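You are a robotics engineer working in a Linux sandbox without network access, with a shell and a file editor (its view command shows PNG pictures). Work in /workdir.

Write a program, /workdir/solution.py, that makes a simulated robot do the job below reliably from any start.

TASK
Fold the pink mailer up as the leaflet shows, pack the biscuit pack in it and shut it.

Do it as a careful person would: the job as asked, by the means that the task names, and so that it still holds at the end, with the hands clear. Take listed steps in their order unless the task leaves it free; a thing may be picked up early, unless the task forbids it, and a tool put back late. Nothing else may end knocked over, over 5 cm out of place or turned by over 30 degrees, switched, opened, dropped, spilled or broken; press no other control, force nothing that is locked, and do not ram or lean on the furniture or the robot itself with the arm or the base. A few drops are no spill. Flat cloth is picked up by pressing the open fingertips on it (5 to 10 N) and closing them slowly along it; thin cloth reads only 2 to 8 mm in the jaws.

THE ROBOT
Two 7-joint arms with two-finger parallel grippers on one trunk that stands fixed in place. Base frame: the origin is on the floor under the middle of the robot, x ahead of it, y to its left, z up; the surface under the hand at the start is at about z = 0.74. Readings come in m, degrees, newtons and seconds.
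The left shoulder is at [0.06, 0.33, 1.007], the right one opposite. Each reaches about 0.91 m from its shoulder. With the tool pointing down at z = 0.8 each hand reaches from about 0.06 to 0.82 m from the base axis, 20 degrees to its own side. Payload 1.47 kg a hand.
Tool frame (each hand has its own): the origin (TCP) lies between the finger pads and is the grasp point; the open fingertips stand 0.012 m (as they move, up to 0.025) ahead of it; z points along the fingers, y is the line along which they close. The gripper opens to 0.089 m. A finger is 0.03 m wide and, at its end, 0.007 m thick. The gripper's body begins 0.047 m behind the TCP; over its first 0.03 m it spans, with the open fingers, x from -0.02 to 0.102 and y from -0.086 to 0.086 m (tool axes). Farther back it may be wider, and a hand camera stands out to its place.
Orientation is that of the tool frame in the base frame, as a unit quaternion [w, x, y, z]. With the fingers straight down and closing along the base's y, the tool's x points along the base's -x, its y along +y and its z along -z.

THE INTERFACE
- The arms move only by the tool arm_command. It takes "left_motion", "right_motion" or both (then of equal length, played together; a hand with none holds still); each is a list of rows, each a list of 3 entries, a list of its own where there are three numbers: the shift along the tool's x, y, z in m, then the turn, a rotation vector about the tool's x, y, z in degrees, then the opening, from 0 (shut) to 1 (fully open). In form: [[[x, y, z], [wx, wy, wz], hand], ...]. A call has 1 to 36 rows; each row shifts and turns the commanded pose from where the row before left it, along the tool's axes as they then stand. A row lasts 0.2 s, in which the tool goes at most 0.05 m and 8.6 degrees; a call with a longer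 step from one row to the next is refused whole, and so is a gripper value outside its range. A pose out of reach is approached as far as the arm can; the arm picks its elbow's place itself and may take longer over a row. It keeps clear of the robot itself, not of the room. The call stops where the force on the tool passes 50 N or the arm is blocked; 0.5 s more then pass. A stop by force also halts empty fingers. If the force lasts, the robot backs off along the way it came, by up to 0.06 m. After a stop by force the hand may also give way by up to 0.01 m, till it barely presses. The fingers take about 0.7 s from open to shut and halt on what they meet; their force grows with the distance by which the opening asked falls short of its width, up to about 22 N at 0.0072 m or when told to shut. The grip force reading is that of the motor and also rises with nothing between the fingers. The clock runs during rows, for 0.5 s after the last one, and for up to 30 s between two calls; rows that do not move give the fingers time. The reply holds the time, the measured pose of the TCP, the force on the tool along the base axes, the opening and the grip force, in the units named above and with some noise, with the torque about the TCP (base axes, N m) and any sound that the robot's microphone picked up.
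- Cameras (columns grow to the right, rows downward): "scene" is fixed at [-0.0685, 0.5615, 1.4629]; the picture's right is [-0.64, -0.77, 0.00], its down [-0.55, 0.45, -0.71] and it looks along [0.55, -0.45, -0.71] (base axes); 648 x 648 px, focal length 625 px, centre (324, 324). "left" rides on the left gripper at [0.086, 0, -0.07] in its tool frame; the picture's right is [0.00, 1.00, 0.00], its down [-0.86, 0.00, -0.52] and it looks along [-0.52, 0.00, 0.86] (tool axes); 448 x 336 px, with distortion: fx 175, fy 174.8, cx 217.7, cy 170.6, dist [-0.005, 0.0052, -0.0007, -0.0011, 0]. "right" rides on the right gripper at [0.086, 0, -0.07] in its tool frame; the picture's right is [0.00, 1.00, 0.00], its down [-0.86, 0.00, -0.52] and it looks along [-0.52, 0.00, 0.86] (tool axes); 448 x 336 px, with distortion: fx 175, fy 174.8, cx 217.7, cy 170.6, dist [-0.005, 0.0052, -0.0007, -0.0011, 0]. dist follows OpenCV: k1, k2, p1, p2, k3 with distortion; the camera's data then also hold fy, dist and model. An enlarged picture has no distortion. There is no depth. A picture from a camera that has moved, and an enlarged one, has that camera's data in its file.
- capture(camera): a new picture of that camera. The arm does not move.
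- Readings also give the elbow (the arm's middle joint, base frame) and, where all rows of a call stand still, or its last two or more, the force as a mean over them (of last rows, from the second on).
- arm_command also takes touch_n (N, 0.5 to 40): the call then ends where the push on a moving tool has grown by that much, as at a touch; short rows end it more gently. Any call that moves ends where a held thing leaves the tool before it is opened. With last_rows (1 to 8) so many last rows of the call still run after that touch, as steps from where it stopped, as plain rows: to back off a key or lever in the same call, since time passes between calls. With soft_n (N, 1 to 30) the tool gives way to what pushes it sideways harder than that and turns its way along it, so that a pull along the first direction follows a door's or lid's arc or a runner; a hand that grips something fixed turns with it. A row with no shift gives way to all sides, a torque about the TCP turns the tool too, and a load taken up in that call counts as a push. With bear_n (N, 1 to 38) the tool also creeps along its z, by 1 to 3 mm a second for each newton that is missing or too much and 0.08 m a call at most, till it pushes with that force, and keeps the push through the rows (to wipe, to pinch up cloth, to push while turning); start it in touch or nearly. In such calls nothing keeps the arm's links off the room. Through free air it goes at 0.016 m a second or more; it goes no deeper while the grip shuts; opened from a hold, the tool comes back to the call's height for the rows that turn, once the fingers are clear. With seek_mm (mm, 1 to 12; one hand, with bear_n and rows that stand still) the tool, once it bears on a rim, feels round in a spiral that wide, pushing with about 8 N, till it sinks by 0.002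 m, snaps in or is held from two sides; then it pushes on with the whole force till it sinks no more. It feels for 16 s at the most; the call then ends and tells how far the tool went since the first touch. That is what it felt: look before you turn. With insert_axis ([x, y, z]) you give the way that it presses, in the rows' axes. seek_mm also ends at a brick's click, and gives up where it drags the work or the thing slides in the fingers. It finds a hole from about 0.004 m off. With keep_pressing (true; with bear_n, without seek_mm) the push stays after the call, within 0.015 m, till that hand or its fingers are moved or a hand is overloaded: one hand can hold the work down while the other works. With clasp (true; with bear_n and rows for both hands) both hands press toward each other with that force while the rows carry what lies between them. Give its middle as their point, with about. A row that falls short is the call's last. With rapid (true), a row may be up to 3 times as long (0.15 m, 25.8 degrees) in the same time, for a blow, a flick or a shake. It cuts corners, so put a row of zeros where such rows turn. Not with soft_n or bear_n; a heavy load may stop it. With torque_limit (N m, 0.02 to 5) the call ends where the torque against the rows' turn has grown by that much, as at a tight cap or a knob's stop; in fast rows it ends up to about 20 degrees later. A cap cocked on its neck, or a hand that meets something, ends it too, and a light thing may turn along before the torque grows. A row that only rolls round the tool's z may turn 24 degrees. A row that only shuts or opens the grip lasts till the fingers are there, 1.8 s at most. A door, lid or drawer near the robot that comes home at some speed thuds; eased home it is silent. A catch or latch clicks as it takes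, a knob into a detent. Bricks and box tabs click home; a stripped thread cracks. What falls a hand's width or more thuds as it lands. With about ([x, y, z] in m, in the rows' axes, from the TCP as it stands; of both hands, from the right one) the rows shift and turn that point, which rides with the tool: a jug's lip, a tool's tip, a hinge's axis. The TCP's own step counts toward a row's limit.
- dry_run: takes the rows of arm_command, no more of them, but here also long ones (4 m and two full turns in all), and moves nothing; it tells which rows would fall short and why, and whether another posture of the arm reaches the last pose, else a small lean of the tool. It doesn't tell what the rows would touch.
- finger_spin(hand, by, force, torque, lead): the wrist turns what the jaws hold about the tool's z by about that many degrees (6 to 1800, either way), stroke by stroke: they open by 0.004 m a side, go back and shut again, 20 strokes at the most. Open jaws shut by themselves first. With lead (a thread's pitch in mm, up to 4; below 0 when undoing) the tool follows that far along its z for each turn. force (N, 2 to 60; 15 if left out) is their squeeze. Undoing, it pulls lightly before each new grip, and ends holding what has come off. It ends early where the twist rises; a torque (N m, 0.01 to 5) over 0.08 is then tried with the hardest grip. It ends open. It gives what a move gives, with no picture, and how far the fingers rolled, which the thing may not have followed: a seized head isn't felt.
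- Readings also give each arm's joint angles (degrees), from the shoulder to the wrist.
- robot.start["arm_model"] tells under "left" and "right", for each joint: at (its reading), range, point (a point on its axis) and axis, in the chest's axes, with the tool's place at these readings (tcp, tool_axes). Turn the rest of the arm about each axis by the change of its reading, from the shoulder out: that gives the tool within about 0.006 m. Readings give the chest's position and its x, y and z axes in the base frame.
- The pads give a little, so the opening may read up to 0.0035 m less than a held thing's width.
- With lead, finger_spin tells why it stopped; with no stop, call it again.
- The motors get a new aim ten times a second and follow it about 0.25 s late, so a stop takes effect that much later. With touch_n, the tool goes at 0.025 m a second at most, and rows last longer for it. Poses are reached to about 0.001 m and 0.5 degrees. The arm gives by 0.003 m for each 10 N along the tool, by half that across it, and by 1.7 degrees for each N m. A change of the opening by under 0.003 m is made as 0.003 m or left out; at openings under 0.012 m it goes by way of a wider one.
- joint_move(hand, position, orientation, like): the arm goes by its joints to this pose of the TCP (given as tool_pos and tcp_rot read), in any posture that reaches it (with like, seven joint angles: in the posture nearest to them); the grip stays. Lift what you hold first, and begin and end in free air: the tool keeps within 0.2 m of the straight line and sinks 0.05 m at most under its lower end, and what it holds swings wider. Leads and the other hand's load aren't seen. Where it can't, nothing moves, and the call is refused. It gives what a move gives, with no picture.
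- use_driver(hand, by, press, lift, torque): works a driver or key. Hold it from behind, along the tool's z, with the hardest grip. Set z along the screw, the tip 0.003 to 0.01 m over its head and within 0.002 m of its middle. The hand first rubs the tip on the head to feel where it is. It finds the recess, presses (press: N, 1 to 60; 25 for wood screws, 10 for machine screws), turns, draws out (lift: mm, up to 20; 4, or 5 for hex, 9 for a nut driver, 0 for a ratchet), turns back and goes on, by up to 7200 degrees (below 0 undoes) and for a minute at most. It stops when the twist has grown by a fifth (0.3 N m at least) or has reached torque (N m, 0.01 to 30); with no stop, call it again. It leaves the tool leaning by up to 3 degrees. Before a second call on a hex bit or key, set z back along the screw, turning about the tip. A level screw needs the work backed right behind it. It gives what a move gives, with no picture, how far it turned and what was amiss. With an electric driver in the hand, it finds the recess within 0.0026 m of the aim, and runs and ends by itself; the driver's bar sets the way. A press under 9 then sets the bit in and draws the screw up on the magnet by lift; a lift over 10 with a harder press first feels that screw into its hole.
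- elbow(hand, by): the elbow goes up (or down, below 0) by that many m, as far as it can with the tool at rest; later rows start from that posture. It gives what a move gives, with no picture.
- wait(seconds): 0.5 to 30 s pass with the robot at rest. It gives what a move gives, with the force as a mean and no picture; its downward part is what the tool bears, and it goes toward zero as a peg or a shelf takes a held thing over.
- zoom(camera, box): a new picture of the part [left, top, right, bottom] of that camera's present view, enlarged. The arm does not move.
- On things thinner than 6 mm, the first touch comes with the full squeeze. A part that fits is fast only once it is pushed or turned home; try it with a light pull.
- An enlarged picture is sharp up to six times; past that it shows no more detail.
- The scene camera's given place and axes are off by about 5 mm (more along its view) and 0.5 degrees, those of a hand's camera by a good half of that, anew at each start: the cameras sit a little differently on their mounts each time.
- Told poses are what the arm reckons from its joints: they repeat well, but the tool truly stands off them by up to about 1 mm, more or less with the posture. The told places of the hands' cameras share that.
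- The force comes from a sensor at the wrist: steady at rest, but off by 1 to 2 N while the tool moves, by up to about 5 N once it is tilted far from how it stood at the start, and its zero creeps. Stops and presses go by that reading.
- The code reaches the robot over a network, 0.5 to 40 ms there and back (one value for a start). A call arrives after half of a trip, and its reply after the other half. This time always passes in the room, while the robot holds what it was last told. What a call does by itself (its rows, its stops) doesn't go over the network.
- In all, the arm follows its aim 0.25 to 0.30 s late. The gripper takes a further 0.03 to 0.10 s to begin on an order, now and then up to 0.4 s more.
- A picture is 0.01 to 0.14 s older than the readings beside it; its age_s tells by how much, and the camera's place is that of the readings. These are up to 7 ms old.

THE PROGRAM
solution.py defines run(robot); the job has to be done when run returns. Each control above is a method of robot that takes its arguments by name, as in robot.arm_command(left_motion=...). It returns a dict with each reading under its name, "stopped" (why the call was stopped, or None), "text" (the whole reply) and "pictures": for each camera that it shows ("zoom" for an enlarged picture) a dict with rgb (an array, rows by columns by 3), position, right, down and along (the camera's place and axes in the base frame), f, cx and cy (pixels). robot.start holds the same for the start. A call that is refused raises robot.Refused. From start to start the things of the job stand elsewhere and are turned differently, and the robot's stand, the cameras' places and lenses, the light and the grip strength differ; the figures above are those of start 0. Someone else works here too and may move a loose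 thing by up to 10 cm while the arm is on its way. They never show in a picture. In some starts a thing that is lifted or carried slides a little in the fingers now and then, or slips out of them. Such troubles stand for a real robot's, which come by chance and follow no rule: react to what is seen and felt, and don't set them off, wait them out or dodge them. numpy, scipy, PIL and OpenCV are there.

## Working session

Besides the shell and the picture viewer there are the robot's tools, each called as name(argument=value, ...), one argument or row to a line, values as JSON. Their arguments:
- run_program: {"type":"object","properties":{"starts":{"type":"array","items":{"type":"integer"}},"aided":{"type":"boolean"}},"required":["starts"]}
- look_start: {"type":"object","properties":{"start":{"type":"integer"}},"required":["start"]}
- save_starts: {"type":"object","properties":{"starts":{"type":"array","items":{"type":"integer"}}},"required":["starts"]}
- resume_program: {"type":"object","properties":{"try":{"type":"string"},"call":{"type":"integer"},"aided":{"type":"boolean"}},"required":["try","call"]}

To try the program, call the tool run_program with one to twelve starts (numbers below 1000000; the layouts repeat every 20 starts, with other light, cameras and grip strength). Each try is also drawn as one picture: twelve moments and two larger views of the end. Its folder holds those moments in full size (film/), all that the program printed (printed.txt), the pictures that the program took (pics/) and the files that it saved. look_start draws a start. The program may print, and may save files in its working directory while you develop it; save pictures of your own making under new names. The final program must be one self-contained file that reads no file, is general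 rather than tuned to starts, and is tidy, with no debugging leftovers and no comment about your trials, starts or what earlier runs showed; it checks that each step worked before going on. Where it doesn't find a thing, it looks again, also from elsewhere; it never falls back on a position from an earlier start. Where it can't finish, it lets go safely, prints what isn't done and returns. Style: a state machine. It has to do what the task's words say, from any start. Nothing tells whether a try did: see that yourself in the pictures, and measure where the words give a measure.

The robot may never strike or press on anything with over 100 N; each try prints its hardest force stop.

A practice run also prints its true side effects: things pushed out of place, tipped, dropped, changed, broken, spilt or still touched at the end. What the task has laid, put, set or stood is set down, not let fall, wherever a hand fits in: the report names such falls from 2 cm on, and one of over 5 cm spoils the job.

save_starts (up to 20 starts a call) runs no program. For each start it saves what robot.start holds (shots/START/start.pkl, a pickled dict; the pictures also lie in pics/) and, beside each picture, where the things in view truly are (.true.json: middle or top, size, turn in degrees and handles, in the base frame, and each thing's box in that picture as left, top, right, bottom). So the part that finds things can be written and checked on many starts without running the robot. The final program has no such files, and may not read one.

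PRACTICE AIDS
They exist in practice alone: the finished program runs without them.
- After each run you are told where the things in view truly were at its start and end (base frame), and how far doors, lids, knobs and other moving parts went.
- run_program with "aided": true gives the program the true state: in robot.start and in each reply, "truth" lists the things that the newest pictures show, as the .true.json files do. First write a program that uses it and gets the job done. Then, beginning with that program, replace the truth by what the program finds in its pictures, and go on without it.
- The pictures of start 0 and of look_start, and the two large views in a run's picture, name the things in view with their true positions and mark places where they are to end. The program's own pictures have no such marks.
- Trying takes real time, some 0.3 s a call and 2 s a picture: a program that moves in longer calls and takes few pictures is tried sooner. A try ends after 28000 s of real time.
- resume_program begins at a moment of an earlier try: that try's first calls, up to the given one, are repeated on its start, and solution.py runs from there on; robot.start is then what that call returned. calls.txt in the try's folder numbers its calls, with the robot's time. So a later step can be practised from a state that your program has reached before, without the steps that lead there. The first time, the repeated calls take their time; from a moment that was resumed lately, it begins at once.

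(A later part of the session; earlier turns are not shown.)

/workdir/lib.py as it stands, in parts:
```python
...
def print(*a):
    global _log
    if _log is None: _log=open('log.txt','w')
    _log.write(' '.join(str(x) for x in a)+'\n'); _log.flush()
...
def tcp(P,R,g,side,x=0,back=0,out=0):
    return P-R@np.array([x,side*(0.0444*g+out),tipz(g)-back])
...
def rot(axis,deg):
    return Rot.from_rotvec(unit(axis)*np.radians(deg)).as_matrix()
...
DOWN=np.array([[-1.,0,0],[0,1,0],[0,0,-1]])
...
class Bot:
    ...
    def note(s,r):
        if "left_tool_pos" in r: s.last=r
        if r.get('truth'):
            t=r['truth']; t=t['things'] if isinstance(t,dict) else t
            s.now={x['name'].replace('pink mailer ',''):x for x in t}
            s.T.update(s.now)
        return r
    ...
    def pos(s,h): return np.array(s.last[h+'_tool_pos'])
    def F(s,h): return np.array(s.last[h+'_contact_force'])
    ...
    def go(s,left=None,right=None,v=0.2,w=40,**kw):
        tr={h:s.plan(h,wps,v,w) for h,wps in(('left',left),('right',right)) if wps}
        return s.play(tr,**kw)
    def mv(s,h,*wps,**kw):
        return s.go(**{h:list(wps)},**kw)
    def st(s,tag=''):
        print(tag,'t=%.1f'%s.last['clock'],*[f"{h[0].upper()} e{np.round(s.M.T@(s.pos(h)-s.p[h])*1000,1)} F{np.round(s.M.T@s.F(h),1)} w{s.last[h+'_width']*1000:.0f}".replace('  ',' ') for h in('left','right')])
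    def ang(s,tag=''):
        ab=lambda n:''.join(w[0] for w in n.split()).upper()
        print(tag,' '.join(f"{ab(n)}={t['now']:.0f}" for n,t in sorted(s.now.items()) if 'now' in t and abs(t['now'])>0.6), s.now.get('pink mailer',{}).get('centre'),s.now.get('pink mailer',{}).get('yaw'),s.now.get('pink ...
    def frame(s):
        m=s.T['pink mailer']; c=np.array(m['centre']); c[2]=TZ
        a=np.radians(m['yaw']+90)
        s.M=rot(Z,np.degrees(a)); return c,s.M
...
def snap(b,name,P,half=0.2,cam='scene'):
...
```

```bash
cd /workdir; cat $(ls -d runs/* | tail -1)/log.txt
```

```text
hold t=3.6 L e[-0.2 -0.1 -2.2] F[-4.1 2.6 12.4] w0 R e[-0.2 -0.1 0.5] F[-0.2 0.3 -0.1] w67
down t=4.8 L e[-0.2 -0.1 -2.1] F[-2.8 2.2 9.6] w0 R e[-0.3 0.2 0.3] F[-0.2 -0.1 0.1] w67
  [0.39, 0.118, 0.741] -101.0 0
e 50 t=6.0 L e[-0.2 -0.2 -2.1] F[-3.1 2.2 9.6] w0 R e[0.1 0.6 0.5] F[ 0. -0.1 0. ] w67
e 48 t=7.2 L e[-0.2 -0.2 -2.1] F[-2.8 2.  9.6] w0 R e[-0.2 -0.4 0.5] F[0.1 0. 0.2] w67
e 47 t=8.4 L e[-0.2 -0.2 -2.1] F[-2.8 1.9 9.4] w0 R e[-0.4 0.3 1.4] F[ 0.5 -0.6 1.7] w67
e 46 t=9.6 L e[-0.2 -0.2 -2.1] F[-3.  2.1 9.4] w0 R e[-0.3 -0.3 1.3] F[ 0.7 -1.7 2.8] w68
e 45 t=10.7 L e[-0.1 -0.1 -2.1] F[-2.9 2.2 9.4] w0 R e[ 0.1 -0.2 1.3] F[-0.8 -2.3 3.8] w68
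e 44 t=11.9 L e[-0.1 -0.1 -2.1] F[-2.6 1.9 9.4] w0 R e[ 0.1 -1.2 1.4] F[ 0. -2.2 3.5] w68
th 5 t=13.5 L e[-0.1 -0.1 -2.1] F[-2.6 1.9 9.3] w0 R e[0.1 0.6 0.3] F[ 0.2 -0.1 0.5] w67
  [0.39, 0.118, 0.741] -101.0 0
th 10 t=15.1 L e[-0.1 -0.1 -2.1] F[-2.7 2.  9.6] w0 R e[-0.2 0.6 0.7] F[ 0. -0.2 0. ] w67
  [0.39, 0.118, 0.741] -101.0 0
th 20 t=16.6 L e[-0. -0.2 -2.1] F[-2.5 2.  9.5] w0 R e[-0.  0.7 0.9] F[0.1 0.1 0.1] w67
  [0.39, 0.118, 0.741] -101.0 0
th 30 t=18.2 L e[-0. -0.2 -2.1] F[-2.3 1.9 9.5] w0 R e[ 0.3 0. -0.1] F[-0.1 0.2 -0.2] w67
  [0.39, 0.118, 0.741] -101.0 0
th 40 t=19.8 L e[-0. -0.2 -2.1] F[-2.4 1.9 9.4] w0 R e[0.2 0.3 0.1] F[ 0.1 -0.4 -0.2] w67
  [0.39, 0.118, 0.741] -101.0 0
th 50 t=21.4 L e[-0. -0.2 -2.1] F[-2.6 1.7 9.3] w0 R e[0.4 0.4 0.5] F[0.1 0. 0.1] w67
  [0.39, 0.118, 0.741] -101.0 0
e 25 t=22.6 L e[ 0. -0.3 -2.1] F[-2.6 1.9 9.5] w0 R e[-0.3 0.1 0.4] F[ 0.2 -0.2 0.1] w67
  [0.39, 0.118, 0.741] -101.0 0
  rel  [0.39, 0.118, 0.741] -101.0 0
  3s  [0.39, 0.118, 0.741] -101.0 0
e 10 t=29.1 L e[ 0.2 -0.4 -2.1] F[-3.1 2.3 9.5] w0 R e[-0.2 -0.1 0.1] F[-0.1 -0.2 -0.1] w67
  [0.39, 0.118, 0.741] -101.0 0
  rel  [0.39, 0.118, 0.741] -101.0 0
  3s  [0.391, 0.118, 0.741] -101.0 0
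e 0 t=35.5 L e[ 0.3 -0.5 -2.1] F[-2.8 2.  9.5] w0 R e[0. 0.4 0.2] F[0.2 0.1 0.2] w67
  [0.391, 0.118, 0.741] -101.0 0
  rel  [0.391, 0.118, 0.741] -101.0 0
  3s  [0.391, 0.118, 0.741] -101.0 0
  pic  [0.391, 0.118, 0.741] -101.0 0
e -10 t=42.5 L e[ 0.5 -0.5 -1.9] F[-2.3 1.7 9.1] w0 R e[ 0.1 0.4 -0.1] F[0. 0. 0.] w67
  [0.391, 0.118, 0.741] -101.0 0
  rel  [0.391, 0.118, 0.741] -101.0 0
  3s  [0.391, 0.118, 0.741] -101.0 0
e -20 t=49.9 L e[ 0.5 -0.5 -1.9] F[-1.1 0.5 10.7] w0 R e[ 0.1 0.5 -0.4] F[ 0. -0.1 -0.2] w67
  [0.391, 0.118, 0.741] -101.0 0
  rel  [0.391, 0.118, 0.741] -101.0 0
  3s  [0.391, 0.118, 0.741] -101.0 0
e -35 t=57.6 L e[ 0.6 -0.5 -1.9] F[-1.2 0.6 10.7] w0 R e[ 0.4 0.8 -0.4] F[ 0.3 -0.4 0. ] w67
  [0.391, 0.118, 0.741] -101.0 0
  rel  [0.391, 0.118, 0.741] -101.0 0
  3s  [0.391, 0.118, 0.741] -101.0 0
  pic  [0.391, 0.118, 0.741] -101.0 0
  20s  [0.391, 0.118, 0.741] -101.0 0
81.90794515609741
```

```bash
cd /workdir; cat > e.py <<'E'
def run(robot):
    b=Bot(robot); c,M=b.frame()
    W=lambda u,v,z:c+M@np.array([u,v,z])/1000
    t0=time.time()
    D=M@DOWN
    b.go(left=[(W(0,70,80),D,0),(W(0,70,29),)],right=[(W(0,-220,80),D,0.75)])
    b.mv('left',(None,None,None,3),bear_n=10,keep_pressing=True); b.st('hold')
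    L=47.4
    for name,R,g,side,x,out in [('inner4',M@rot(X,4)@DOWN,0.75,-1,0,0),('inner25',M@rot(X,25)@DOWN,0.75,-1,0,0),('outer0',M@DOWN,0,1,0,0.0065),('outer30',M@rot(X,30)@DOWN,0,1,0,0.0065),('side',M@rot(Z,90)@DOWN,0,0,-0.015,0)]:
        def C(e,z): return tcp(W(76,-90-e,z),R,g,side,x=x,out=out)
        def where(): return (M.T@(b.pos('right')-C(0,0))*1000*[1,-1,1])[1:]
        b.mv('right',(C(55,30),R,g),(C(55,10),))
        z=10
        while True:
            z-=1 if z<5 or name[-2:] in('25','30') else 3
            b.mv('right',(C(55,z),),(None,None,None,2))
            if b.F('right')[2]>1.0: break
        zt=where()[1]; print(name,'table at',zt,b.F('right'))
        z=zt-0.1
        for e in (50,49,48,47,46,45,44,43):
            b.mv('right',(C(e,z),),(None,None,None,2)); print(' e',e,np.round(where(),1),np.round(M.T@b.F('right'),1))
            if (M.T@b.F('right'))[1]<-4: break
        for dz in (1,2,4,8):
            b.mv('right',(C(e,z+dz),),(None,None,None,2)); print(' up',dz,np.round(where(),1),np.round(M.T@b.F('right'),1),b.now.get('right back ear',{}).get('now'))
        b.mv('right',(C(55,12),),(C(55,40),))
    print(time.time()-t0)
E
cat lib.py e.py > solution.py
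```

```text
(no output)
```

run_program(
  starts=[16],
  aided=true,
)

```text
start 16: the program ran to its end; ended at 121 s after 99 calls; force stops 0; side effects: mailer is still touched; picture: runs/008_start16/film.png
truly, at the start (base frame, m): pink mailer middle [0.39, 0.118, 0.741], turned -101.0 degrees; biscuit pack middle [0.604, -0.131, 0.75], turned -15.0 degrees; pink mailer inside top [0.394, 0.117, 0.743], turned -101.0 degrees; pink mailer left inner wall middle [0.424, 0.294, 0.741], turned to 0.0 degrees (shut 90.0, open 0.0); pink mailer left back ear middle [0.488, 0.214, 0.741], turned to 0.0 degrees (shut 90.0, open 0.0); pink mailer left wall top middle [0.418, 0.265, 0.741], turned to 0.0 degrees (shut 90.0, open 0.0); pink mailer left lid wing middle [0.564, 0.188, 0.741], turned to 0.0 degrees (shut 90.0, open 0.0); pink mailer left outer wall middle [0.413, 0.236, 0.741], turned to -0.0 degrees (shut 90.0, open 0.0); pink mailer right inner wall middle [0.356, -0.058, 0.741], turned to 0.0 degrees (shut 90.0, open 0.0); pink mailer right back ear middle [0.445, -0.007, 0.741], turned to 0.0 degrees (shut 90.0, open 0.0); pink mailer right wall top middle [0.362, -0.029, 0.741], turned to 0.0 degrees (shut 90.0, open 0.0); pink mailer right lid wing middle [0.526, -0.011, 0.741], turned to 0.0 degrees (shut 90.0, open 0.0); pink mailer right outer wall middle [0.368, 0.0, 0.741], turned to -0.0 degrees (shut 90.0, open 0.0); pink mailer left front ear middle [0.335, 0.243, 0.741], turned to -0.0 degrees (shut 90.0, open 0.0); pink mailer back wall middle [0.468, 0.103, 0.741], turned to -0.0 degrees (shut 90.0, open 0.0); pink mailer lid middle [0.544, 0.089, 0.741], turned to -0.0 degrees (shut 90.0, open 0.0)
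truly, at the end (base frame, m): pink mailer middle [0.391, 0.118, 0.741], turned -101.0 degrees; biscuit pack middle [0.604, -0.131, 0.75], turned -15.0 degrees; pink mailer inside top [0.395, 0.117, 0.743], turned -101.0 degrees; pink mailer left outer wall middle [0.413, 0.236, 0.741], turned to 0.0 degrees (shut 90.0, open 0.0); pink mailer right back ear middle [0.447, -0.007, 0.742], turned to -0.0 degrees (shut 90.0, open 0.0); pink mailer left wall top middle [0.419, 0.265, 0.742], turned to -0.0 degrees (shut 90.0, open 0.0); pink mailer left front ear middle [0.336, 0.243, 0.742], turned to 0.0 degrees (shut 90.0, open 0.0); pink mailer left back ear middle [0.488, 0.215, 0.742], turned to 0.0 degrees (shut 90.0, open 0.0); pink mailer right wall top middle [0.364, -0.029, 0.742], turned to -0.0 degrees (shut 90.0, open 0.0); pink mailer right inner wall middle [0.359, -0.058, 0.742], turned to -0.0 degrees (shut 90.0, open 0.0); pink mailer right outer wall middle [0.369, 0.0, 0.741], turned to -0.0 degrees (shut 90.0, open 0.0); pink mailer front wall middle [0.314, 0.132, 0.742], turned to 0.0 degrees (shut 90.0, open 0.0); pink mailer back wall middle [0.469, 0.103, 0.741], turned to 0.0 degrees (shut 90.0, open 0.0); pink mailer left inner wall middle [0.424, 0.294, 0.742], turned to -0.0 degrees (shut 90.0, open 0.0); pink mailer right lid wing middle [0.528, -0.01, 0.742], turned to -0.0 degrees (shut 90.0, open 0.0); pink mailer left lid wing middle [0.564, 0.189, 0.741], turned to 0.0 degrees (shut 90.0, open 0.0)
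truly, parts that move: pink mailer left inner wall turns from 90 (shut) to 0 (open) degrees: 0 at the start, 0 to 0 on the way, -0 at the end; pink mailer left back ear turns from 90 (shut) to 0 (open) degrees: 0 at the start, 0 to 0 on the way, 0 at the end; pink mailer left wall top turns from 90 (shut) to 0 (open) degrees: 0 at the start, 0 to 0 on the way, -0 at the end; pink mailer left lid wing turns from 90 (shut) to 0 (open) degrees: 0 at the start, 0 to 0 on the way, 0 at the end; pink mailer left outer wall turns from 90 (shut) to 0 (open) degrees: -0 at the start, -0 to -0 on the way, 0 at the end; pink mailer right inner wall turns from 90 (shut) to 0 (open) degrees: 0 at the start, 0 to 0 on the way, -0 at the end; pink mailer right back ear turns from 90 (shut) to 0 (open) degrees: 0 at the start, 0 to 9.4 on the way, -0 at the end; pink mailer right wall top turns from 90 (shut) to 0 (open) degrees: 0 at the start, 0 to 0 on the way, -0 at the end
```

```bash
cd /workdir; cat $(ls -d runs/* | tail -1)/log.txt
```

```text
hold t=3.6 L e[-0.2 -0.1 -2.2] F[-3.9 2.7 12.5] w0 R e[-0.1 -0.5 0.7] F[ 0.4 -0.2 0. ] w67
inner4 table at -0.11014977850964949 [ 0.6 -0.5  2.3]
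 e 50 [50.   0.2] [-0.3 -0.1  0.5]
 e 49 [49.4  0.1] [-0.2  0.3  0.4]
 e 48 [48.2  0.4] [-0.2 -0.2  0.4]
 e 47 [47.9  0.3] [ 0.6 -1.9  0.2]
 e 46 [47.6  0.2] [ 0.7 -3.7  0.4]
 e 45 [47.5  0.1] [ 0.7 -4.   1. ]
 up 1 [47.4  0.6] [ 0.7 -3.9  0.3] 0.6
 up 2 [47.1  1. ] [ 0.6 -4.1  0.3] 1.3
 up 4 [46.9  3.6] [ 0.5 -3.8  0.3] 4.6
 up 8 [46.5  8.1] [ 2.1 -3.1 -0.2] 9.4
inner25 table at 2.08563800732331 [0.  0.  2.1]
 e 50 [50.1  2.3] [-0.9 -0.2  1.2]
 e 49 [49.3  2.3] [-0.1 -0.1 -0.1]
 e 48 [48.3  2.4] [-0.2  0.2 -0.1]
 e 47 [47.   2.5] [0.1 0.  0.5]
 e 46 [46.4  3.2] [-0.3 -0.9  1.6]
 e 45 [46.1  3.1] [-0.2 -1.7  2.6]
 e 44 [45.2  3.5] [ 0.1 -2.4  3.7]
 e 43 [44.  4.] [ 0.1 -2.5  3.5]
 up 1 [43.7  4.2] [ 0.  -2.2  3.2] -0.0
 up 2 [43.8  4.6] [-0.2 -0.6  1.9] -0.0
 up 4 [43.4  5.9] [-0.1 -0.4 -0.2] -0.0
 up 8 [43.4 10.1] [ 0.1 -0.1  0. ] -0.0
outer0 table at 0.17666707687258312 [-0.1 -0.5  2.7]
 e 50 [50.3 -0. ] [ 0.1 -0.1 -0.3]
 e 49 [49.5  0.3] [ 0.2 -0.4 -0.2]
 e 48 [48.5  0.4] [ 0.3 -0.6 -0.2]
 e 47 [48.2  0.4] [ 0.9 -2.6 -0.2]
 e 46 [47.9  0.3] [ 0.7 -4.3  0.6]
 up 1 [47.8  0.8] [ 0.9 -4.4 -0.4] 0.7
 up 2 [47.8  1.3] [ 1.3 -4.3 -0.1] 1.4
 up 4 [47.5  4. ] [ 1.1 -4.2  0. ] 4.4
 up 8 [47.   8.3] [ 0.6 -2.9 -0.4] 9.4
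outer30 table at 5.804991026135965 [0.3 0.7 2.3]
 e 50 [50.3  5.8] [ 0.3 -0.  -0.1]
 e 49 [49.3  5.9] [ 0.2 -0.1 -0.3]
 e 48 [48.5  5.9] [ 0.   0.  -0.2]
 e 47 [47.1  6.2] [ 0.3 -0.3 -0.1]
 e 46 [46.3  6.1] [ 0.3 -0.1  0. ]
 e 45 [45.4  6.3] [ 0.3 -0.1  0.1]
 e 44 [44.3  6.3] [ 0.2  0.  -0.1]
 e 43 [43.1  6.4] [ 0.1 -0.2 -0.1]
 up 1 [43.1  6.4] [ 0.1 -0.2 -0.1] -0.0
 up 2 [43.1  7.6] [ 0.2 -0.2 -0.3] -0.0
 up 4 [43.2  9.7] [ 0.3  0.2 -0.5] -0.0
 up 8 [43.3 13.3] [ 0.   0.  -0.4] -0.0
side table at 0.5766670768725392 [ 0.1 -0.3  2.5]
 e 50 [49.7  0.5] [-0.1 -0.1  0.2]
 e 49 [48.7  0.5] [ 0.1 -0.2 -0.2]
 e 48 [47.7  0.6] [-0.1 -0.1 -0.2]
 e 47 [47.6  0.7] [ 0.5 -2.4  0.4]
 e 46 [47.3  0.7] [ 0.7 -4.6  1.4]
 up 1 [47.1  0.9] [ 0.8 -4.2 -0.1] 0.3
 up 2 [47.1  2.4] [ 1.5 -3.7  0.2] 2.1
 up 4 [46.9  3.9] [ 0.5 -4.3 -0.1] 3.7
 up 8 [46.6  8.3] [ 0.8 -3.  -0.4] 8.4
143.42366480827332
```

```bash
cd /workdir
cat > e.py <<'E'
def run(robot):
    b=Bot(robot); c,M=b.frame()
    W=lambda u,v,z:c+M@np.array([u,v,z])/1000
    t0=time.time()
    D=M@DOWN
    b.go(left=[(W(40,70,80),D,0),(W(40,70,29),)],right=[(W(0,-220,80),D,0)])
    b.mv('left',(None,None,None,3),bear_n=15,keep_pressing=True); b.st('hold')
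    L=47.4; R=M@rot(Z,90)@DOWN; g=0
    def C(e,z): return tcp(W(76,-90-e,z),R,g,0,x=-0.015)
    b.mv('right',(C(55,30),R,g),(C(55,5),))
    b.mv('right',(C(52,0.3),),(C(45.5,0.3),None,None,3),(None,None,None,2),v=0.03); b.st('edge')
    snap(b,'s0',W(50,-100,0),0.12); b.ang()
    d=2
    for th in (10,20,30,40,50):
        b.mv('right',*[(C((L-d)*np.cos(np.radians(t))+1.5*np.sin(np.radians(t)),0.3+L*np.sin(np.radians(t))),) for t in np.linspace(th-8,th,4)],(None,None,None,2),v=0.05); b.st('th %d'%th); b.ang()
    h=0.3+L*np.sin(np.radians(50))
    for k,e in enumerate((29,10,0,-10,-20,-30,-35)):
        if e<20: h=30
        if e<-15: h=22
        if e<-32: h=10
        b.mv('right',(C(e,h),),(None,None,None,2),v=0.05); b.st('e %d'%e); b.ang()
        b.mv('right',(C(50,h+5),),v=0.1); b.ang('  rel')
        b.note(robot.wait(seconds=3)); b.ang('  3s')
        if k in (2,5): snap(b,'s%d'%(k+1),W(50,-100,0),0.12); b.ang('  pic')
    b.note(robot.wait(seconds=20)); b.ang('  20s')
    print(time.time()-t0)
E
cat lib.py e.py > solution.py
```

```text
(no output)
```

run_program(
  starts=[16],
  aided=true,
)

```text
start 16: the program ran to its end; ended at 89 s after 34 calls; force stops 0; side effects: mailer is still touched; mailer back is still touched; picture: runs/009_start16/film.png
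truly, at the start (base frame, m): pink mailer middle [0.39, 0.118, 0.741], turned -101.0 degrees; biscuit pack middle [0.604, -0.131, 0.75], turned -15.0 degrees; pink mailer inside top [0.394, 0.117, 0.743], turned -101.0 degrees; pink mailer left inner wall middle [0.424, 0.294, 0.741], turned to 0.0 degrees (shut 90.0, open 0.0); pink mailer left back ear middle [0.488, 0.214, 0.741], turned to 0.0 degrees (shut 90.0, open 0.0); pink mailer left wall top middle [0.418, 0.265, 0.741], turned to 0.0 degrees (shut 90.0, open 0.0); pink mailer left lid wing middle [0.564, 0.188, 0.741], turned to 0.0 degrees (shut 90.0, open 0.0); pink mailer left outer wall middle [0.413, 0.236, 0.741], turned to -0.0 degrees (shut 90.0, open 0.0); pink mailer right inner wall middle [0.356, -0.058, 0.741], turned to 0.0 degrees (shut 90.0, open 0.0); pink mailer right back ear middle [0.445, -0.007, 0.741], turned to 0.0 degrees (shut 90.0, open 0.0); pink mailer right wall top middle [0.362, -0.029, 0.741], turned to 0.0 degrees (shut 90.0, open 0.0); pink mailer right lid wing middle [0.526, -0.011, 0.741], turned to 0.0 degrees (shut 90.0, open 0.0); pink mailer right outer wall middle [0.368, 0.0, 0.741], turned to -0.0 degrees (shut 90.0, open 0.0); pink mailer left front ear middle [0.335, 0.243, 0.741], turned to -0.0 degrees (shut 90.0, open 0.0); pink mailer back wall middle [0.468, 0.103, 0.741], turned to -0.0 degrees (shut 90.0, open 0.0); pink mailer lid middle [0.544, 0.089, 0.741], turned to -0.0 degrees (shut 90.0, open 0.0)
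truly, at the end (base frame, m): pink mailer middle [0.392, 0.117, 0.741], turned -101.0 degrees; biscuit pack middle [0.604, -0.131, 0.75], turned -15.0 degrees; pink mailer inside top [0.396, 0.116, 0.743], turned -101.0 degrees; pink mailer right back ear middle [0.447, -0.008, 0.749], turned to 18.2 degrees (shut 90.0, open 0.0); pink mailer left back ear middle [0.49, 0.213, 0.742], turned to 0.1 degrees (shut 90.0, open 0.0); pink mailer left outer wall middle [0.415, 0.234, 0.742], turned to 0.1 degrees (shut 90.0, open 0.0); pink mailer right wall top middle [0.364, -0.031, 0.742], turned to -0.0 degrees (shut 90.0, open 0.0); pink mailer back wall middle [0.47, 0.102, 0.741], turned to 0.0 degrees (shut 90.0, open 0.0); pink mailer right inner wall middle [0.358, -0.059, 0.742], turned to -0.0 degrees (shut 90.0, open 0.0); pink mailer right outer wall middle [0.369, -0.001, 0.742], turned to -0.0 degrees (shut 90.0, open 0.0); pink mailer left wall top middle [0.42, 0.264, 0.742], turned to -0.0 degrees (shut 90.0, open 0.0); pink mailer right lid wing middle [0.528, -0.012, 0.742], turned to -0.0 degrees (shut 90.0, open 0.0); pink mailer left inner wall middle [0.426, 0.293, 0.742], turned to -0.0 degrees (shut 90.0, open 0.0); pink mailer left lid wing middle [0.566, 0.186, 0.742], turned to 0.0 degrees (shut 90.0, open 0.0); pink mailer left front ear middle [0.337, 0.242, 0.742], turned to 0.0 degrees (shut 90.0, open 0.0); pink mailer lid middle [0.546, 0.087, 0.742], turned to -0.0 degrees (shut 90.0, open 0.0)
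truly, parts that move: pink mailer left inner wall turns from 90 (shut) to 0 (open) degrees: 0 at the start, 0 to 0 on the way, -0 at the end; pink mailer left back ear turns from 90 (shut) to 0 (open) degrees: 0 at the start, 0 to 0.1 on the way, 0.1 at the end; pink mailer left wall top turns from 90 (shut) to 0 (open) degrees: 0 at the start, 0 to 0 on the way, -0 at the end; pink mailer left lid wing turns from 90 (shut) to 0 (open) degrees: 0 at the start, 0 to 0 on the way, 0 at the end; pink mailer left outer wall turns from 90 (shut) to 0 (open) degrees: -0 at the start, -0 to 0.1 on the way, 0.1 at the end; pink mailer right inner wall turns from 90 (shut) to 0 (open) degrees: 0 at the start, 0 to 0 on the way, -0 at the end; pink mailer right back ear turns from 90 (shut) to 0 (open) degrees: 0 at the start, 0 to 51.9 on the way, 18.2 at the end; pink mailer right wall top turns from 90 (shut) to 0 (open) degrees: 0 at the start, 0 to 0 on the way, -0 at the end
```

```bash
cd /workdir; cat $(ls -d runs/* | tail -1)/log.txt | sed -E 's/ \[0.39.*//; s/L e.*w0 R/R/'
```

```text
hold t=3.7 R e[-0.4 -0.3 0.5] F[0.2 0.1 0.1] w0
edge t=9.0 R e[-0. -2.5 0.3] F[-0.4 -7.7 2.8] w0
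 
th 10 t=10.8 R e[-0. -2.4 -1.1] F[ 0.2 -4.9 0. ] w0
 RBE=8
th 20 t=12.6 R e[ 0.1 -2.5 -1. ] F[ 0.5 -6.4 0.8] w0
 RBE=18
th 30 t=14.4 R e[ 0.1 -2.1 -0.3] F[ 0.3 -6.1 1.9] w0
 RBE=28
th 40 t=16.1 R e[ 0.1 -1.9 0.2] F[ 0.4 -7.5 4.3] w0
 RBE=39
th 50 t=17.9 R e[ 0.2 -1.  1.2] F[ 0.1 -5.  4.3] w0
 RBE=50
e 29 t=19.1 R e[ 0.4 -0.7 2.2] F[ 0.1 -6.  5.3] w0
 RBE=52
  rel RBE=23
  3s RBE=23
e 10 t=25.7 R e[-0.6 0.7 0.3] F[ 0.2 -0.3 0.2] w0
 RBE=23
  rel RBE=23
  3s RBE=23
e 0 t=32.6 R e[-0.2 0.5 0.3] F[ 0.3 -0.5 -0.1] w0
 RBE=23
  rel RBE=23
  3s RBE=23
  pic RBE=23
e -10 t=39.8 R e[-0.5 0.5 0.5] F[ 0.2 -0.3 -0.2] w0
 RBE=23
  rel RBE=23
  3s RBE=23
e -20 t=47.3 R e[-0.7 0.4 0.4] F[ 0.2 -0.1 0.2] w0
 RBE=23
  rel RBE=23
  3s RBE=23
e -30 t=55.0 R e[0. 0.8 0.6] F[ 0.3 -0.5 -0.2] w0
 RBE=23
  rel RBE=23
  3s RBE=23
  pic RBE=23
e -35 t=62.9 R e[-0.7 0.1 -0.5] F[0.2 0.1 0.3] w0
 RBE=19
  rel RBE=18
  3s RBE=18
  20s RBE=18
101.33446097373962
```

```bash
cd /workdir; cat > e.py <<'E'
def run(robot):
    b=Bot(robot); c,M=b.frame()
    W=lambda u,v,z:c+M@np.array([u,v,z])/1000
    t0=time.time()
    D=M@DOWN
    b.go(left=[(W(30,60,80),D,0),(W(30,60,29),)],right=[(W(0,-220,80),D,0)])
    b.mv('left',(None,None,None,3),bear_n=15,keep_pressing=True); b.st('hold')
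    L=47.4; R=M@rot(Z,90)@DOWN; g=0
    def C(e,z): return tcp(W(76,-90-e,z),R,g,0,x=-0.015)
    b.mv('right',(C(55,30),R,g),(C(55,5),))
    b.mv('right',(C(52,0.3),),(C(46,0.3),None,None,3),(None,None,None,2),v=0.03); b.st('edge')
    b.note(robot.capture(camera='scene'))
    d=1.4
    b.mv('right',*[(C((L-d)*np.cos(np.radians(t))+1.5*np.sin(np.radians(t)),1.8-1.5*np.cos(np.radians(t))+(L-d)*np.sin(np.radians(t))),) for t in np.linspace(4,72,16)],(None,None,None,2),v=0.05); b.st('th'); b.ang()
    b.mv('right',(C(8,30),),(None,None,None,2),v=0.05); b.st('slide'); b.ang()
    for k,(e,h) in enumerate([(1.5,30),(-4,30),(-10,30),(-16,30),(-23,27),(-28,22),(-30,14),(-30,8)]):
        b.mv('right',(C(e,h),),(None,None,None,2),v=0.05); b.st('e %d'%e); b.ang()
        b.mv('right',(C(0,30),),(C(35,30),),v=0.1); b.ang('  rel')
        b.mv('right',(C(0,30),),v=0.1);b.st('again 90');b.ang()
    b.mv('right',(C(35,30),),v=0.1)
    b.note(robot.wait(seconds=20)); b.ang('  20s')
    print(time.time()-t0)
E
cat lib.py e.py > solution.py
```

```text
(no output)
```

run_program(
  starts=[16],
  aided=true,
)

```text
start 16: the program ran to its end; ended at 66 s after 33 calls; force stops 0; side effects: mailer is still touched; picture: runs/010_start16/film.png
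truly, at the start (base frame, m): pink mailer middle [0.39, 0.118, 0.741], turned -101.0 degrees; biscuit pack middle [0.604, -0.131, 0.75], turned -15.0 degrees; pink mailer inside top [0.394, 0.117, 0.743], turned -101.0 degrees; pink mailer left inner wall middle [0.424, 0.294, 0.741], turned to 0.0 degrees (shut 90.0, open 0.0); pink mailer left back ear middle [0.488, 0.214, 0.741], turned to 0.0 degrees (shut 90.0, open 0.0); pink mailer left wall top middle [0.418, 0.265, 0.741], turned to 0.0 degrees (shut 90.0, open 0.0); pink mailer left lid wing middle [0.564, 0.188, 0.741], turned to 0.0 degrees (shut 90.0, open 0.0); pink mailer left outer wall middle [0.413, 0.236, 0.741], turned to -0.0 degrees (shut 90.0, open 0.0); pink mailer right inner wall middle [0.356, -0.058, 0.741], turned to 0.0 degrees (shut 90.0, open 0.0); pink mailer right back ear middle [0.445, -0.007, 0.741], turned to 0.0 degrees (shut 90.0, open 0.0); pink mailer right wall top middle [0.362, -0.029, 0.741], turned to 0.0 degrees (shut 90.0, open 0.0); pink mailer right lid wing middle [0.526, -0.011, 0.741], turned to 0.0 degrees (shut 90.0, open 0.0); pink mailer right outer wall middle [0.368, 0.0, 0.741], turned to -0.0 degrees (shut 90.0, open 0.0); pink mailer left front ear middle [0.335, 0.243, 0.741], turned to -0.0 degrees (shut 90.0, open 0.0); pink mailer back wall middle [0.468, 0.103, 0.741], turned to -0.0 degrees (shut 90.0, open 0.0); pink mailer lid middle [0.544, 0.089, 0.741], turned to -0.0 degrees (shut 90.0, open 0.0)
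truly, at the end (base frame, m): pink mailer middle [0.391, 0.117, 0.741], turned -101.0 degrees; biscuit pack middle [0.604, -0.131, 0.75], turned -15.0 degrees; pink mailer inside top [0.395, 0.117, 0.743], turned -101.0 degrees; pink mailer right back ear middle [0.45, 0.014, 0.764], turned to 89.7 degrees (shut 90.0, open 0.0); pink mailer left outer wall middle [0.414, 0.235, 0.742], turned to 0.0 degrees (shut 90.0, open 0.0); pink mailer left back ear middle [0.488, 0.213, 0.742], turned to 0.0 degrees (shut 90.0, open 0.0); pink mailer back wall middle [0.469, 0.103, 0.741], turned to 0.0 degrees (shut 90.0, open 0.0); pink mailer right wall top middle [0.363, -0.03, 0.742], turned to -0.0 degrees (shut 90.0, open 0.0); pink mailer right outer wall middle [0.368, 0.0, 0.742], turned to 0.0 degrees (shut 90.0, open 0.0); pink mailer left wall top middle [0.419, 0.265, 0.742], turned to -0.0 degrees (shut 90.0, open 0.0); pink mailer right inner wall middle [0.357, -0.058, 0.742], turned to -0.0 degrees (shut 90.0, open 0.0); pink mailer right lid wing middle [0.526, -0.012, 0.742], turned to 0.0 degrees (shut 90.0, open 0.0); pink mailer left front ear middle [0.336, 0.243, 0.742], turned to 0.0 degrees (shut 90.0, open 0.0); pink mailer left inner wall middle [0.425, 0.293, 0.742], turned to -0.0 degrees (shut 90.0, open 0.0); pink mailer front wall middle [0.314, 0.132, 0.742], turned to 0.0 degrees (shut 90.0, open 0.0); pink mailer left lid wing middle [0.564, 0.187, 0.742], turned to 0.0 degrees (shut 90.0, open 0.0)
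truly, parts that move: pink mailer left inner wall turns from 90 (shut) to 0 (open) degrees: 0 at the start, 0 to 0 on the way, -0 at the end; pink mailer left back ear turns from 90 (shut) to 0 (open) degrees: 0 at the start, 0 to 0 on the way, 0 at the end; pink mailer left wall top turns from 90 (shut) to 0 (open) degrees: 0 at the start, 0 to 0 on the way, -0 at the end; pink mailer left lid wing turns from 90 (shut) to 0 (open) degrees: 0 at the start, 0 to 0 on the way, 0 at the end; pink mailer left outer wall turns from 90 (shut) to 0 (open) degrees: -0 at the start, -0 to -0 on the way, 0 at the end; pink mailer right inner wall turns from 90 (shut) to 0 (open) degrees: 0 at the start, 0 to 0 on the way, -0 at the end; pink mailer right back ear turns from 90 (shut) to 0 (open) degrees: 0 at the start, 0 to 170.5 on the way, 89.7 at the end; pink mailer right wall top turns from 90 (shut) to 0 (open) degrees: 0 at the start, 0 to 0 on the way, -0 at the end
```

```bash
cd /workdir; cat $(ls -d runs/* | tail -1)/log.txt | sed -E 's/ \[0.39.*//; s/L e.*w0 R/R/'
```

```text
hold t=3.6 R e[-0.3 -0.3 0.4] F[ 0.4 -0.2 0.1] w0
edge t=8.8 R e[-0.1 -1.7 0.3] F[ 0.9 -4.7 1.8] w0
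th t=13.1 R e[0.2 0.1 2.1] F[ 0.3 -2.5 3.8] w0
 RBE=72
slide t=14.4 R e[-0.2 -0.2 -0.3] F[ 0.5 -0.6 0.5] w0
 RBE=81
e 1 t=15.6 R e[-0.2 0.2 0.2] F[ 0.4 -0.6 -0.1] w0
 RBE=90
  rel RBE=45
again 90 t=17.9 R e[-0.3 -0.5 -0.4] F[ 0. -1.1 0. ] w0
 RBE=91
e -4 t=19.1 R e[-0.6 -0.3 0.6] F[ 0.1 -1.2 -0.1] w0
 RBE=99
  rel RBE=50
again 90 t=21.2 R e[ 0.1 -0.4 -0. ] F[-0.1 -0.9 0.6] w0
 RBE=91
e -10 t=22.4 R e[-0.3 -0.5 -0. ] F[ 0.1 -1.  0.2] w0
 RBE=110
  rel RBE=56
again 90 t=24.6 R e[ 0.2 0. -0.2] F[ 0.7 -0.8 0.2] w0
 RBE=92
e -16 t=25.9 R e[-0.4 0.2 0.4] F[ 0.6 -1. -0.1] w0
 RBE=122
  rel RBE=61
again 90 t=28.2 R e[ 0.3 -0.4 -0. ] F[ 0.6 -0.6 -0.3] w0
 RBE=91
e -23 t=29.8 R e[-0.3 0.1 -0. ] F[-0.1 -0.7 0.1] w0
 RBE=135
  rel RBE=69
again 90 t=32.1 R e[ 0.2 -0.2 0.4] F[-0.1 -0.7 -0.4] w0
 RBE=92
e -28 t=33.7 R e[-0.3 -0.3 0.3] F[-0. -0.3 0.5] w0
 RBE=146
  rel RBE=75
again 90 t=36.2 R e[ 0.1 -0.  0.3] F[ 0.2 -1.1 0.2] w0
 RBE=92
e -30 t=38.0 R e[-0.7 0.5 0.4] F[ 0.2 -0.1 0.8] w0
 RBE=160
  rel RBE=83
again 90 t=40.3 R e[-0. -0.3 0.1] F[ 0.3 -0.  0.2] w0
 RBE=92
e -30 t=42.1 R e[-0.6 0.3 0.4] F[-0.  0.1 1. ] w0
 RBE=170
  rel RBE=90
again 90 t=44.6 R e[ 0.3 -0.3 -0.1] F[ 0.2 -0.5 0.3] w0
 RBE=92
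  20s RBE=90
78.39059734344482
```

```bash
cd /workdir; pip list 2>/dev/null | tr -s ' ' | tr '\n' ';' | cut -c1-600
cat >> lib.py <<'E'
def cs(t): return np.array([np.cos(np.radians(t)),np.sin(np.radians(t))])
def arc(L,d,t0,t1,n):
    return [((L-d)*cs(t)[0]+1.5*cs(t)[1],1.8-1.5*cs(t)[0]+(L-d)*cs(t)[1]) for t in np.linspace(t0,t1,n)]
STILL=(None,None,None,2)
E
cat > e.py <<'E'
def run(robot):
    b=Bot(robot); c,M=b.frame()
    W=lambda u,v,z:c+M@np.array([u,v,z])/1000
    D=M@DOWN
    b.go(left=[(W(25,65,80),D,0),(W(25,65,29),)],right=[(W(-125,-60,80),D,0)])
    b.mv('left',(None,None,None,3),bear_n=15,keep_pressing=True); b.st('hold')
    L=52.7; R=D; g=0
    def C(e,z): return tcp(W(-52.5-e,-60,z),R,g,0,x=-0.015)
    b.mv('right',(C(60,30),R,g),(C(60,5),))
    b.mv('right',(C(57,0),),(C(L-1.4,0),None,None,3),STILL,v=0.03); b.st('edge')
    b.note(robot.capture(camera='scene'))
    for t in (24,48,72):
        b.mv('right',*[(C(*q),) for q in arc(L,1.4,t-20,t,5)],STILL,v=0.05); b.st('th'); b.ang()
    b.mv('right',(C(10,35),),STILL,v=0.05); b.st('slide'); b.ang()
    for k,(e,h) in enumerate([(1.5,35),(-25,27),(-32,16),(-32,8),(-32,5),(-32,2)]):
        b.mv('right',(C(e,h),),STILL,v=0.05); b.st('e %d'%e); b.ang()
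        if k==3: snap(b,'s0',W(-30,-60,0),0.12)
        if k in (0,3,4,5):
            b.mv('right',*([(C(-25,27),)] if k else []),(C(0,35),),(C(42,35),),v=0.1); b.ang('  rel')
            if k<5: b.mv('right',(C(0,35),),*([(C(-25,27),)] if k else []),v=0.1);b.st('again');b.ang()
    snap(b,'s1',W(-30,-60,0),0.12)
    # reverse
    def C(e,z): return tcp(W(-52.5-e,-60,z),R,g,0,x=0.015)
    b.mv('right',(C(70,70),),(C(-15,70),),(C(-15,35),))
    for e,h in [(20,33),(30,22),(33,12),(33,3)]:
        b.mv('right',(C(e,h),),STILL,v=0.05); b.st('rev %d'%e); b.ang()
        b.mv('right',(C(20,33),),(C(-15,35),),v=0.1); b.ang('  rel')
        b.mv('right',(C(20,33),),v=0.1)
    b.mv('right',(C(-15,35),),(C(-15,70),),(C(80,70),),(C(80,35),))
    def C(e,z): return tcp(W(-52.5-e,-60,z),R,g,0,x=-0.015)
    for e,h in [(0,35),(-25,27)]:
        b.mv('right',(C(0,35),),(C(e,h),),STILL,v=0.05); b.st('fwd %d'%e); b.ang()
        b.mv('right',(C(0,35),),(C(45,35),),v=0.1); b.ang('  rel')
E
cat lib.py e.py > solution.py
```

```text
(no output)
```

run_program(
  starts=[16],
  aided=true,
)

```text
start 16: the program ran to its end; ended at 61 s after 42 calls; force stops 0; side effects: mailer is still touched; picture: runs/011_start16/film.png
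truly, at the start (base frame, m): pink mailer middle [0.39, 0.118, 0.741], turned -101.0 degrees; biscuit pack middle [0.604, -0.131, 0.75], turned -15.0 degrees; pink mailer inside top [0.394, 0.117, 0.743], turned -101.0 degrees; pink mailer left inner wall middle [0.424, 0.294, 0.741], turned to 0.0 degrees (shut 90.0, open 0.0); pink mailer left back ear middle [0.488, 0.214, 0.741], turned to 0.0 degrees (shut 90.0, open 0.0); pink mailer left wall top middle [0.418, 0.265, 0.741], turned to 0.0 degrees (shut 90.0, open 0.0); pink mailer left lid wing middle [0.564, 0.188, 0.741], turned to 0.0 degrees (shut 90.0, open 0.0); pink mailer left outer wall middle [0.413, 0.236, 0.741], turned to -0.0 degrees (shut 90.0, open 0.0); pink mailer right inner wall middle [0.356, -0.058, 0.741], turned to 0.0 degrees (shut 90.0, open 0.0); pink mailer right back ear middle [0.445, -0.007, 0.741], turned to 0.0 degrees (shut 90.0, open 0.0); pink mailer right wall top middle [0.362, -0.029, 0.741], turned to 0.0 degrees (shut 90.0, open 0.0); pink mailer right lid wing middle [0.526, -0.011, 0.741], turned to 0.0 degrees (shut 90.0, open 0.0); pink mailer right outer wall middle [0.368, 0.0, 0.741], turned to -0.0 degrees (shut 90.0, open 0.0); pink mailer left front ear middle [0.335, 0.243, 0.741], turned to -0.0 degrees (shut 90.0, open 0.0); pink mailer back wall middle [0.468, 0.103, 0.741], turned to -0.0 degrees (shut 90.0, open 0.0); pink mailer lid middle [0.544, 0.089, 0.741], turned to -0.0 degrees (shut 90.0, open 0.0)
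truly, at the end (base frame, m): pink mailer middle [0.392, 0.116, 0.741], turned -101.0 degrees; biscuit pack middle [0.604, -0.131, 0.75], turned -15.0 degrees; pink mailer inside top [0.396, 0.116, 0.743], turned -101.0 degrees; pink mailer left outer wall middle [0.414, 0.234, 0.742], turned to 0.0 degrees (shut 90.0, open 0.0); pink mailer left back ear middle [0.489, 0.213, 0.742], turned to 0.0 degrees (shut 90.0, open 0.0); pink mailer back wall middle [0.47, 0.102, 0.741], turned to 0.0 degrees (shut 90.0, open 0.0); pink mailer right front ear middle [0.295, 0.02, 0.742], turned to -0.0 degrees (shut 90.0, open 0.0); pink mailer front wall middle [0.314, 0.131, 0.742], turned to 0.6 degrees (shut 90.0, open 0.0); pink mailer left wall top middle [0.419, 0.264, 0.742], turned to -0.0 degrees (shut 90.0, open 0.0); pink mailer left front ear middle [0.336, 0.242, 0.742], turned to 0.0 degrees (shut 90.0, open 0.0); pink mailer left inner wall middle [0.425, 0.293, 0.742], turned to -0.0 degrees (shut 90.0, open 0.0); pink mailer left lid wing middle [0.565, 0.187, 0.742], turned to 0.0 degrees (shut 90.0, open 0.0); pink mailer right outer wall middle [0.37, -0.001, 0.742], turned to 0.0 degrees (shut 90.0, open 0.0); pink mailer lid middle [0.545, 0.088, 0.742], turned to -0.0 degrees (shut 90.0, open 0.0); pink mailer right wall top middle [0.364, -0.031, 0.742], turned to -0.0 degrees (shut 90.0, open 0.0); pink mailer right inner wall middle [0.359, -0.06, 0.742], turned to -0.0 degrees (shut 90.0, open 0.0)
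truly, parts that move: pink mailer left inner wall turns from 90 (shut) to 0 (open) degrees: 0 at the start, 0 to 0 on the way, -0 at the end; pink mailer left back ear turns from 90 (shut) to 0 (open) degrees: 0 at the start, 0 to 0 on the way, 0 at the end; pink mailer left wall top turns from 90 (shut) to 0 (open) degrees: 0 at the start, 0 to 0 on the way, -0 at the end; pink mailer left lid wing turns from 90 (shut) to 0 (open) degrees: 0 at the start, 0 to 0 on the way, 0 at the end; pink mailer left outer wall turns from 90 (shut) to 0 (open) degrees: -0 at the start, -0 to -0 on the way, 0 at the end; pink mailer right inner wall turns from 90 (shut) to 0 (open) degrees: 0 at the start, 0 to 0 on the way, -0 at the end; pink mailer right back ear turns from 90 (shut) to 0 (open) degrees: 0 at the start, 0 to 0 on the way, 0 at the end; pink mailer right wall top turns from 90 (shut) to 0 (open) degrees: 0 at the start, 0 to 0 on the way, -0 at the end
```

```bash
cd /workdir; cat $(ls -d runs/* | tail -1)/log.txt | sed -E 's/ \[0.39.*//; s/L e.*w0 R/R/' | tr '\n' '|' | sed 's/|\([a-z]\)/\n\1/g'
```

```text
hold t=3.7 R e[-0.2 -0.9 0.2] F[0.1 0.1 0.3] w0
edge t=6.5 R e[-0.9 -0.1 0.1] F[-2. -0.4 0.3] w0
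th t=8.5 R e[-0.5 -0.1 -0.3] F[ 0.1 -0.3 0.1] w0| FW=1
th t=10.5 R e[0.3 0.2 0.1] F[-0.1 -0.  0.2] w0| FW=1
th t=12.4 R e[0. 0.2 0.1] F[0. 0. 0.2] w0| FW=1
slide t=13.8 R e[-0.7 0.1 0.2] F[0.4 0.3 0.3] w0| FW=1
e 1 t=15.0 R e[-0. -0.4 0.1] F[-0.  0.1 -0.2] w0| FW=1|  rel FW=1
again t=17.6 R e[-0.6 0.2 -0.4] F[-0.3 -0.2 -0.2] w0| FW=1
e -25 t=19.1 R e[-0.6 -0. -0.2] F[ 0.  0.3 -0.1] w0| FW=1
e -32 t=20.5 R e[-0. -0.3 -0.2] F[-0.2 -0.  0.1] w0| FW=1
e -32 t=21.7 R e[-0.5 -0.3 0.1] F[-0.2 0.1 0.4] w0| FW=1|  rel FW=1
again t=25.3 R e[-0.1 0.3 -0.5] F[ 0.3 -0.3 -0.1] w0| FW=1
e -32 t=26.9 R e[-0.8 0.1 0.1] F[-0.2 -0.  0.3] w0| FW=1|  rel FW=1
again t=30.4 R e[-0.3 0.5 -0.3] F[ 0.1 -0.3 -0.1] w0| FW=1
e -32 t=32.0 R e[-0.2 0.7 1. ] F[0.5 1.1 2.6] w0| FW=1|  rel FW=1
rev 20 t=37.4 R e[-0.6 -0.6 0.3] F[ 0.4 -0.2 -0.3] w0| FW=1|  rel FW=1
rev 30 t=41.0 R e[-1. -0.1 0.2] F[0.2 0.1 0.1] w0| FW=1|  rel FW=1
rev 33 t=44.7 R e[-0.5 -0.3 0.6] F[ 0.2 -0.2 0.1] w0| FW=1|  rel FW=1
rev 33 t=48.8 R e[-0.1 -0.1 0.5] F[-0.1 0.3 0.4] w0| |  rel 
fwd 0 t=55.1 R e[-0.5 -0.1 -0.1] F[-0.1 -0.2 0.1] w0| |  rel 
fwd -25 t=59.1 R e[-0.7 -0.3 -0.1] F[ 0.2 -0.1 0.1] w0| |  rel |
```

```bash
cd /workdir; python3 - <<'E'
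s=open('e.py').read()
s=s.replace("""    b.mv('right',(C(57,0),),(C(L-1.4,0),None,None,3),STILL,v=0.03); b.st('edge')
""","""    d=2
    b.mv('right',(C(57,0),),(C(L-d,0),None,None,3),STILL,v=0.03); b.st('edge')
    for k in range(3):
        f=-(M.T@b.F('right'))[0]
        if f>5.5: break
        d+=min(2,(7-f)/2.5); b.mv('right',(C(L-d,0),),STILL); b.st('edge %.1f'%d)
""").replace("arc(L,1.4,","arc(L,d,").replace("(W(25,65,80),D,0),(W(25,65,29),)","(W(28,55,80),D,0.45),(W(28,55,29),)").replace("bear_n=15","bear_n=20").replace("-60","-70")
open('e.py','w').write(s)
E
cat lib.py e.py > solution.py
```

```text
(no output)
```

run_program(
  starts=[16],
  aided=true,
)

```text
start 16: the program ran to its end; ended at 64 s after 45 calls; force stops 0; side effects: mailer is still touched; picture: runs/012_start16/film.png
truly, at the start (base frame, m): pink mailer middle [0.39, 0.118, 0.741], turned -101.0 degrees; biscuit pack middle [0.604, -0.131, 0.75], turned -15.0 degrees; pink mailer inside top [0.394, 0.117, 0.743], turned -101.0 degrees; pink mailer left inner wall middle [0.424, 0.294, 0.741], turned to 0.0 degrees (shut 90.0, open 0.0); pink mailer left back ear middle [0.488, 0.214, 0.741], turned to 0.0 degrees (shut 90.0, open 0.0); pink mailer left wall top middle [0.418, 0.265, 0.741], turned to 0.0 degrees (shut 90.0, open 0.0); pink mailer left lid wing middle [0.564, 0.188, 0.741], turned to 0.0 degrees (shut 90.0, open 0.0); pink mailer left outer wall middle [0.413, 0.236, 0.741], turned to -0.0 degrees (shut 90.0, open 0.0); pink mailer right inner wall middle [0.356, -0.058, 0.741], turned to 0.0 degrees (shut 90.0, open 0.0); pink mailer right back ear middle [0.445, -0.007, 0.741], turned to 0.0 degrees (shut 90.0, open 0.0); pink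 mailer right wall top middle [0.362, -0.029, 0.741], turned to 0.0 degrees (shut 90.0, open 0.0); pink mailer right lid wing middle [0.526, -0.011, 0.741], turned to 0.0 degrees (shut 90.0, open 0.0); pink mailer right outer wall middle [0.368, 0.0, 0.741], turned to -0.0 degrees (shut 90.0, open 0.0); pink mailer left front ear middle [0.335, 0.243, 0.741], turned to -0.0 degrees (shut 90.0, open 0.0); pink mailer back wall middle [0.468, 0.103, 0.741], turned to -0.0 degrees (shut 90.0, open 0.0); pink mailer lid middle [0.544, 0.089, 0.741], turned to -0.0 degrees (shut 90.0, open 0.0)
truly, at the end (base frame, m): pink mailer middle [0.394, 0.116, 0.741], turned -100.0 degrees; biscuit pack middle [0.604, -0.131, 0.75], turned -15.0 degrees; pink mailer inside top [0.398, 0.116, 0.743], turned -100.0 degrees; pink mailer left outer wall middle [0.414, 0.235, 0.742], turned to 0.1 degrees (shut 90.0, open 0.0); pink mailer back wall middle [0.472, 0.103, 0.741], turned to 0.0 degrees (shut 90.0, open 0.0); pink mailer left back ear middle [0.49, 0.214, 0.742], turned to 0.0 degrees (shut 90.0, open 0.0); pink mailer right front ear middle [0.298, 0.019, 0.742], turned to 0.0 degrees (shut 90.0, open 0.0); pink mailer front wall middle [0.316, 0.13, 0.742], turned to 0.1 degrees (shut 90.0, open 0.0); pink mailer left wall top middle [0.42, 0.264, 0.742], turned to -0.0 degrees (shut 90.0, open 0.0); pink mailer left front ear middle [0.337, 0.241, 0.742], turned to 0.0 degrees (shut 90.0, open 0.0); pink mailer left inner wall middle [0.425, 0.293, 0.742], turned to -0.0 degrees (shut 90.0, open 0.0); pink mailer left lid wing middle [0.566, 0.189, 0.741], turned to 0.0 degrees (shut 90.0, open 0.0); pink mailer right outer wall middle [0.373, -0.002, 0.742], turned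 to 0.0 degrees (shut 90.0, open 0.0); pink mailer lid middle [0.548, 0.089, 0.742], turned to -0.0 degrees (shut 90.0, open 0.0); pink mailer right wall top middle [0.368, -0.031, 0.742], turned to -0.0 degrees (shut 90.0, open 0.0); pink mailer right inner wall middle [0.363, -0.06, 0.742], turned to -0.0 degrees (shut 90.0, open 0.0)
truly, parts that move: pink mailer left inner wall turns from 90 (shut) to 0 (open) degrees: 0 at the start, 0 to 0 on the way, -0 at the end; pink mailer left back ear turns from 90 (shut) to 0 (open) degrees: 0 at the start, 0 to 0 on the way, 0 at the end; pink mailer left wall top turns from 90 (shut) to 0 (open) degrees: 0 at the start, 0 to 0 on the way, -0 at the end; pink mailer left lid wing turns from 90 (shut) to 0 (open) degrees: 0 at the start, 0 to 0 on the way, 0 at the end; pink mailer left outer wall turns from 90 (shut) to 0 (open) degrees: -0 at the start, -0 to 0.1 on the way, 0.1 at the end; pink mailer right inner wall turns from 90 (shut) to 0 (open) degrees: 0 at the start, 0 to 0 on the way, -0 at the end; pink mailer right back ear turns from 90 (shut) to 0 (open) degrees: 0 at the start, 0 to 0 on the way, 0 at the end; pink mailer right wall top turns from 90 (shut) to 0 (open) degrees: 0 at the start, 0 to 0 on the way, -0 at the end
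```

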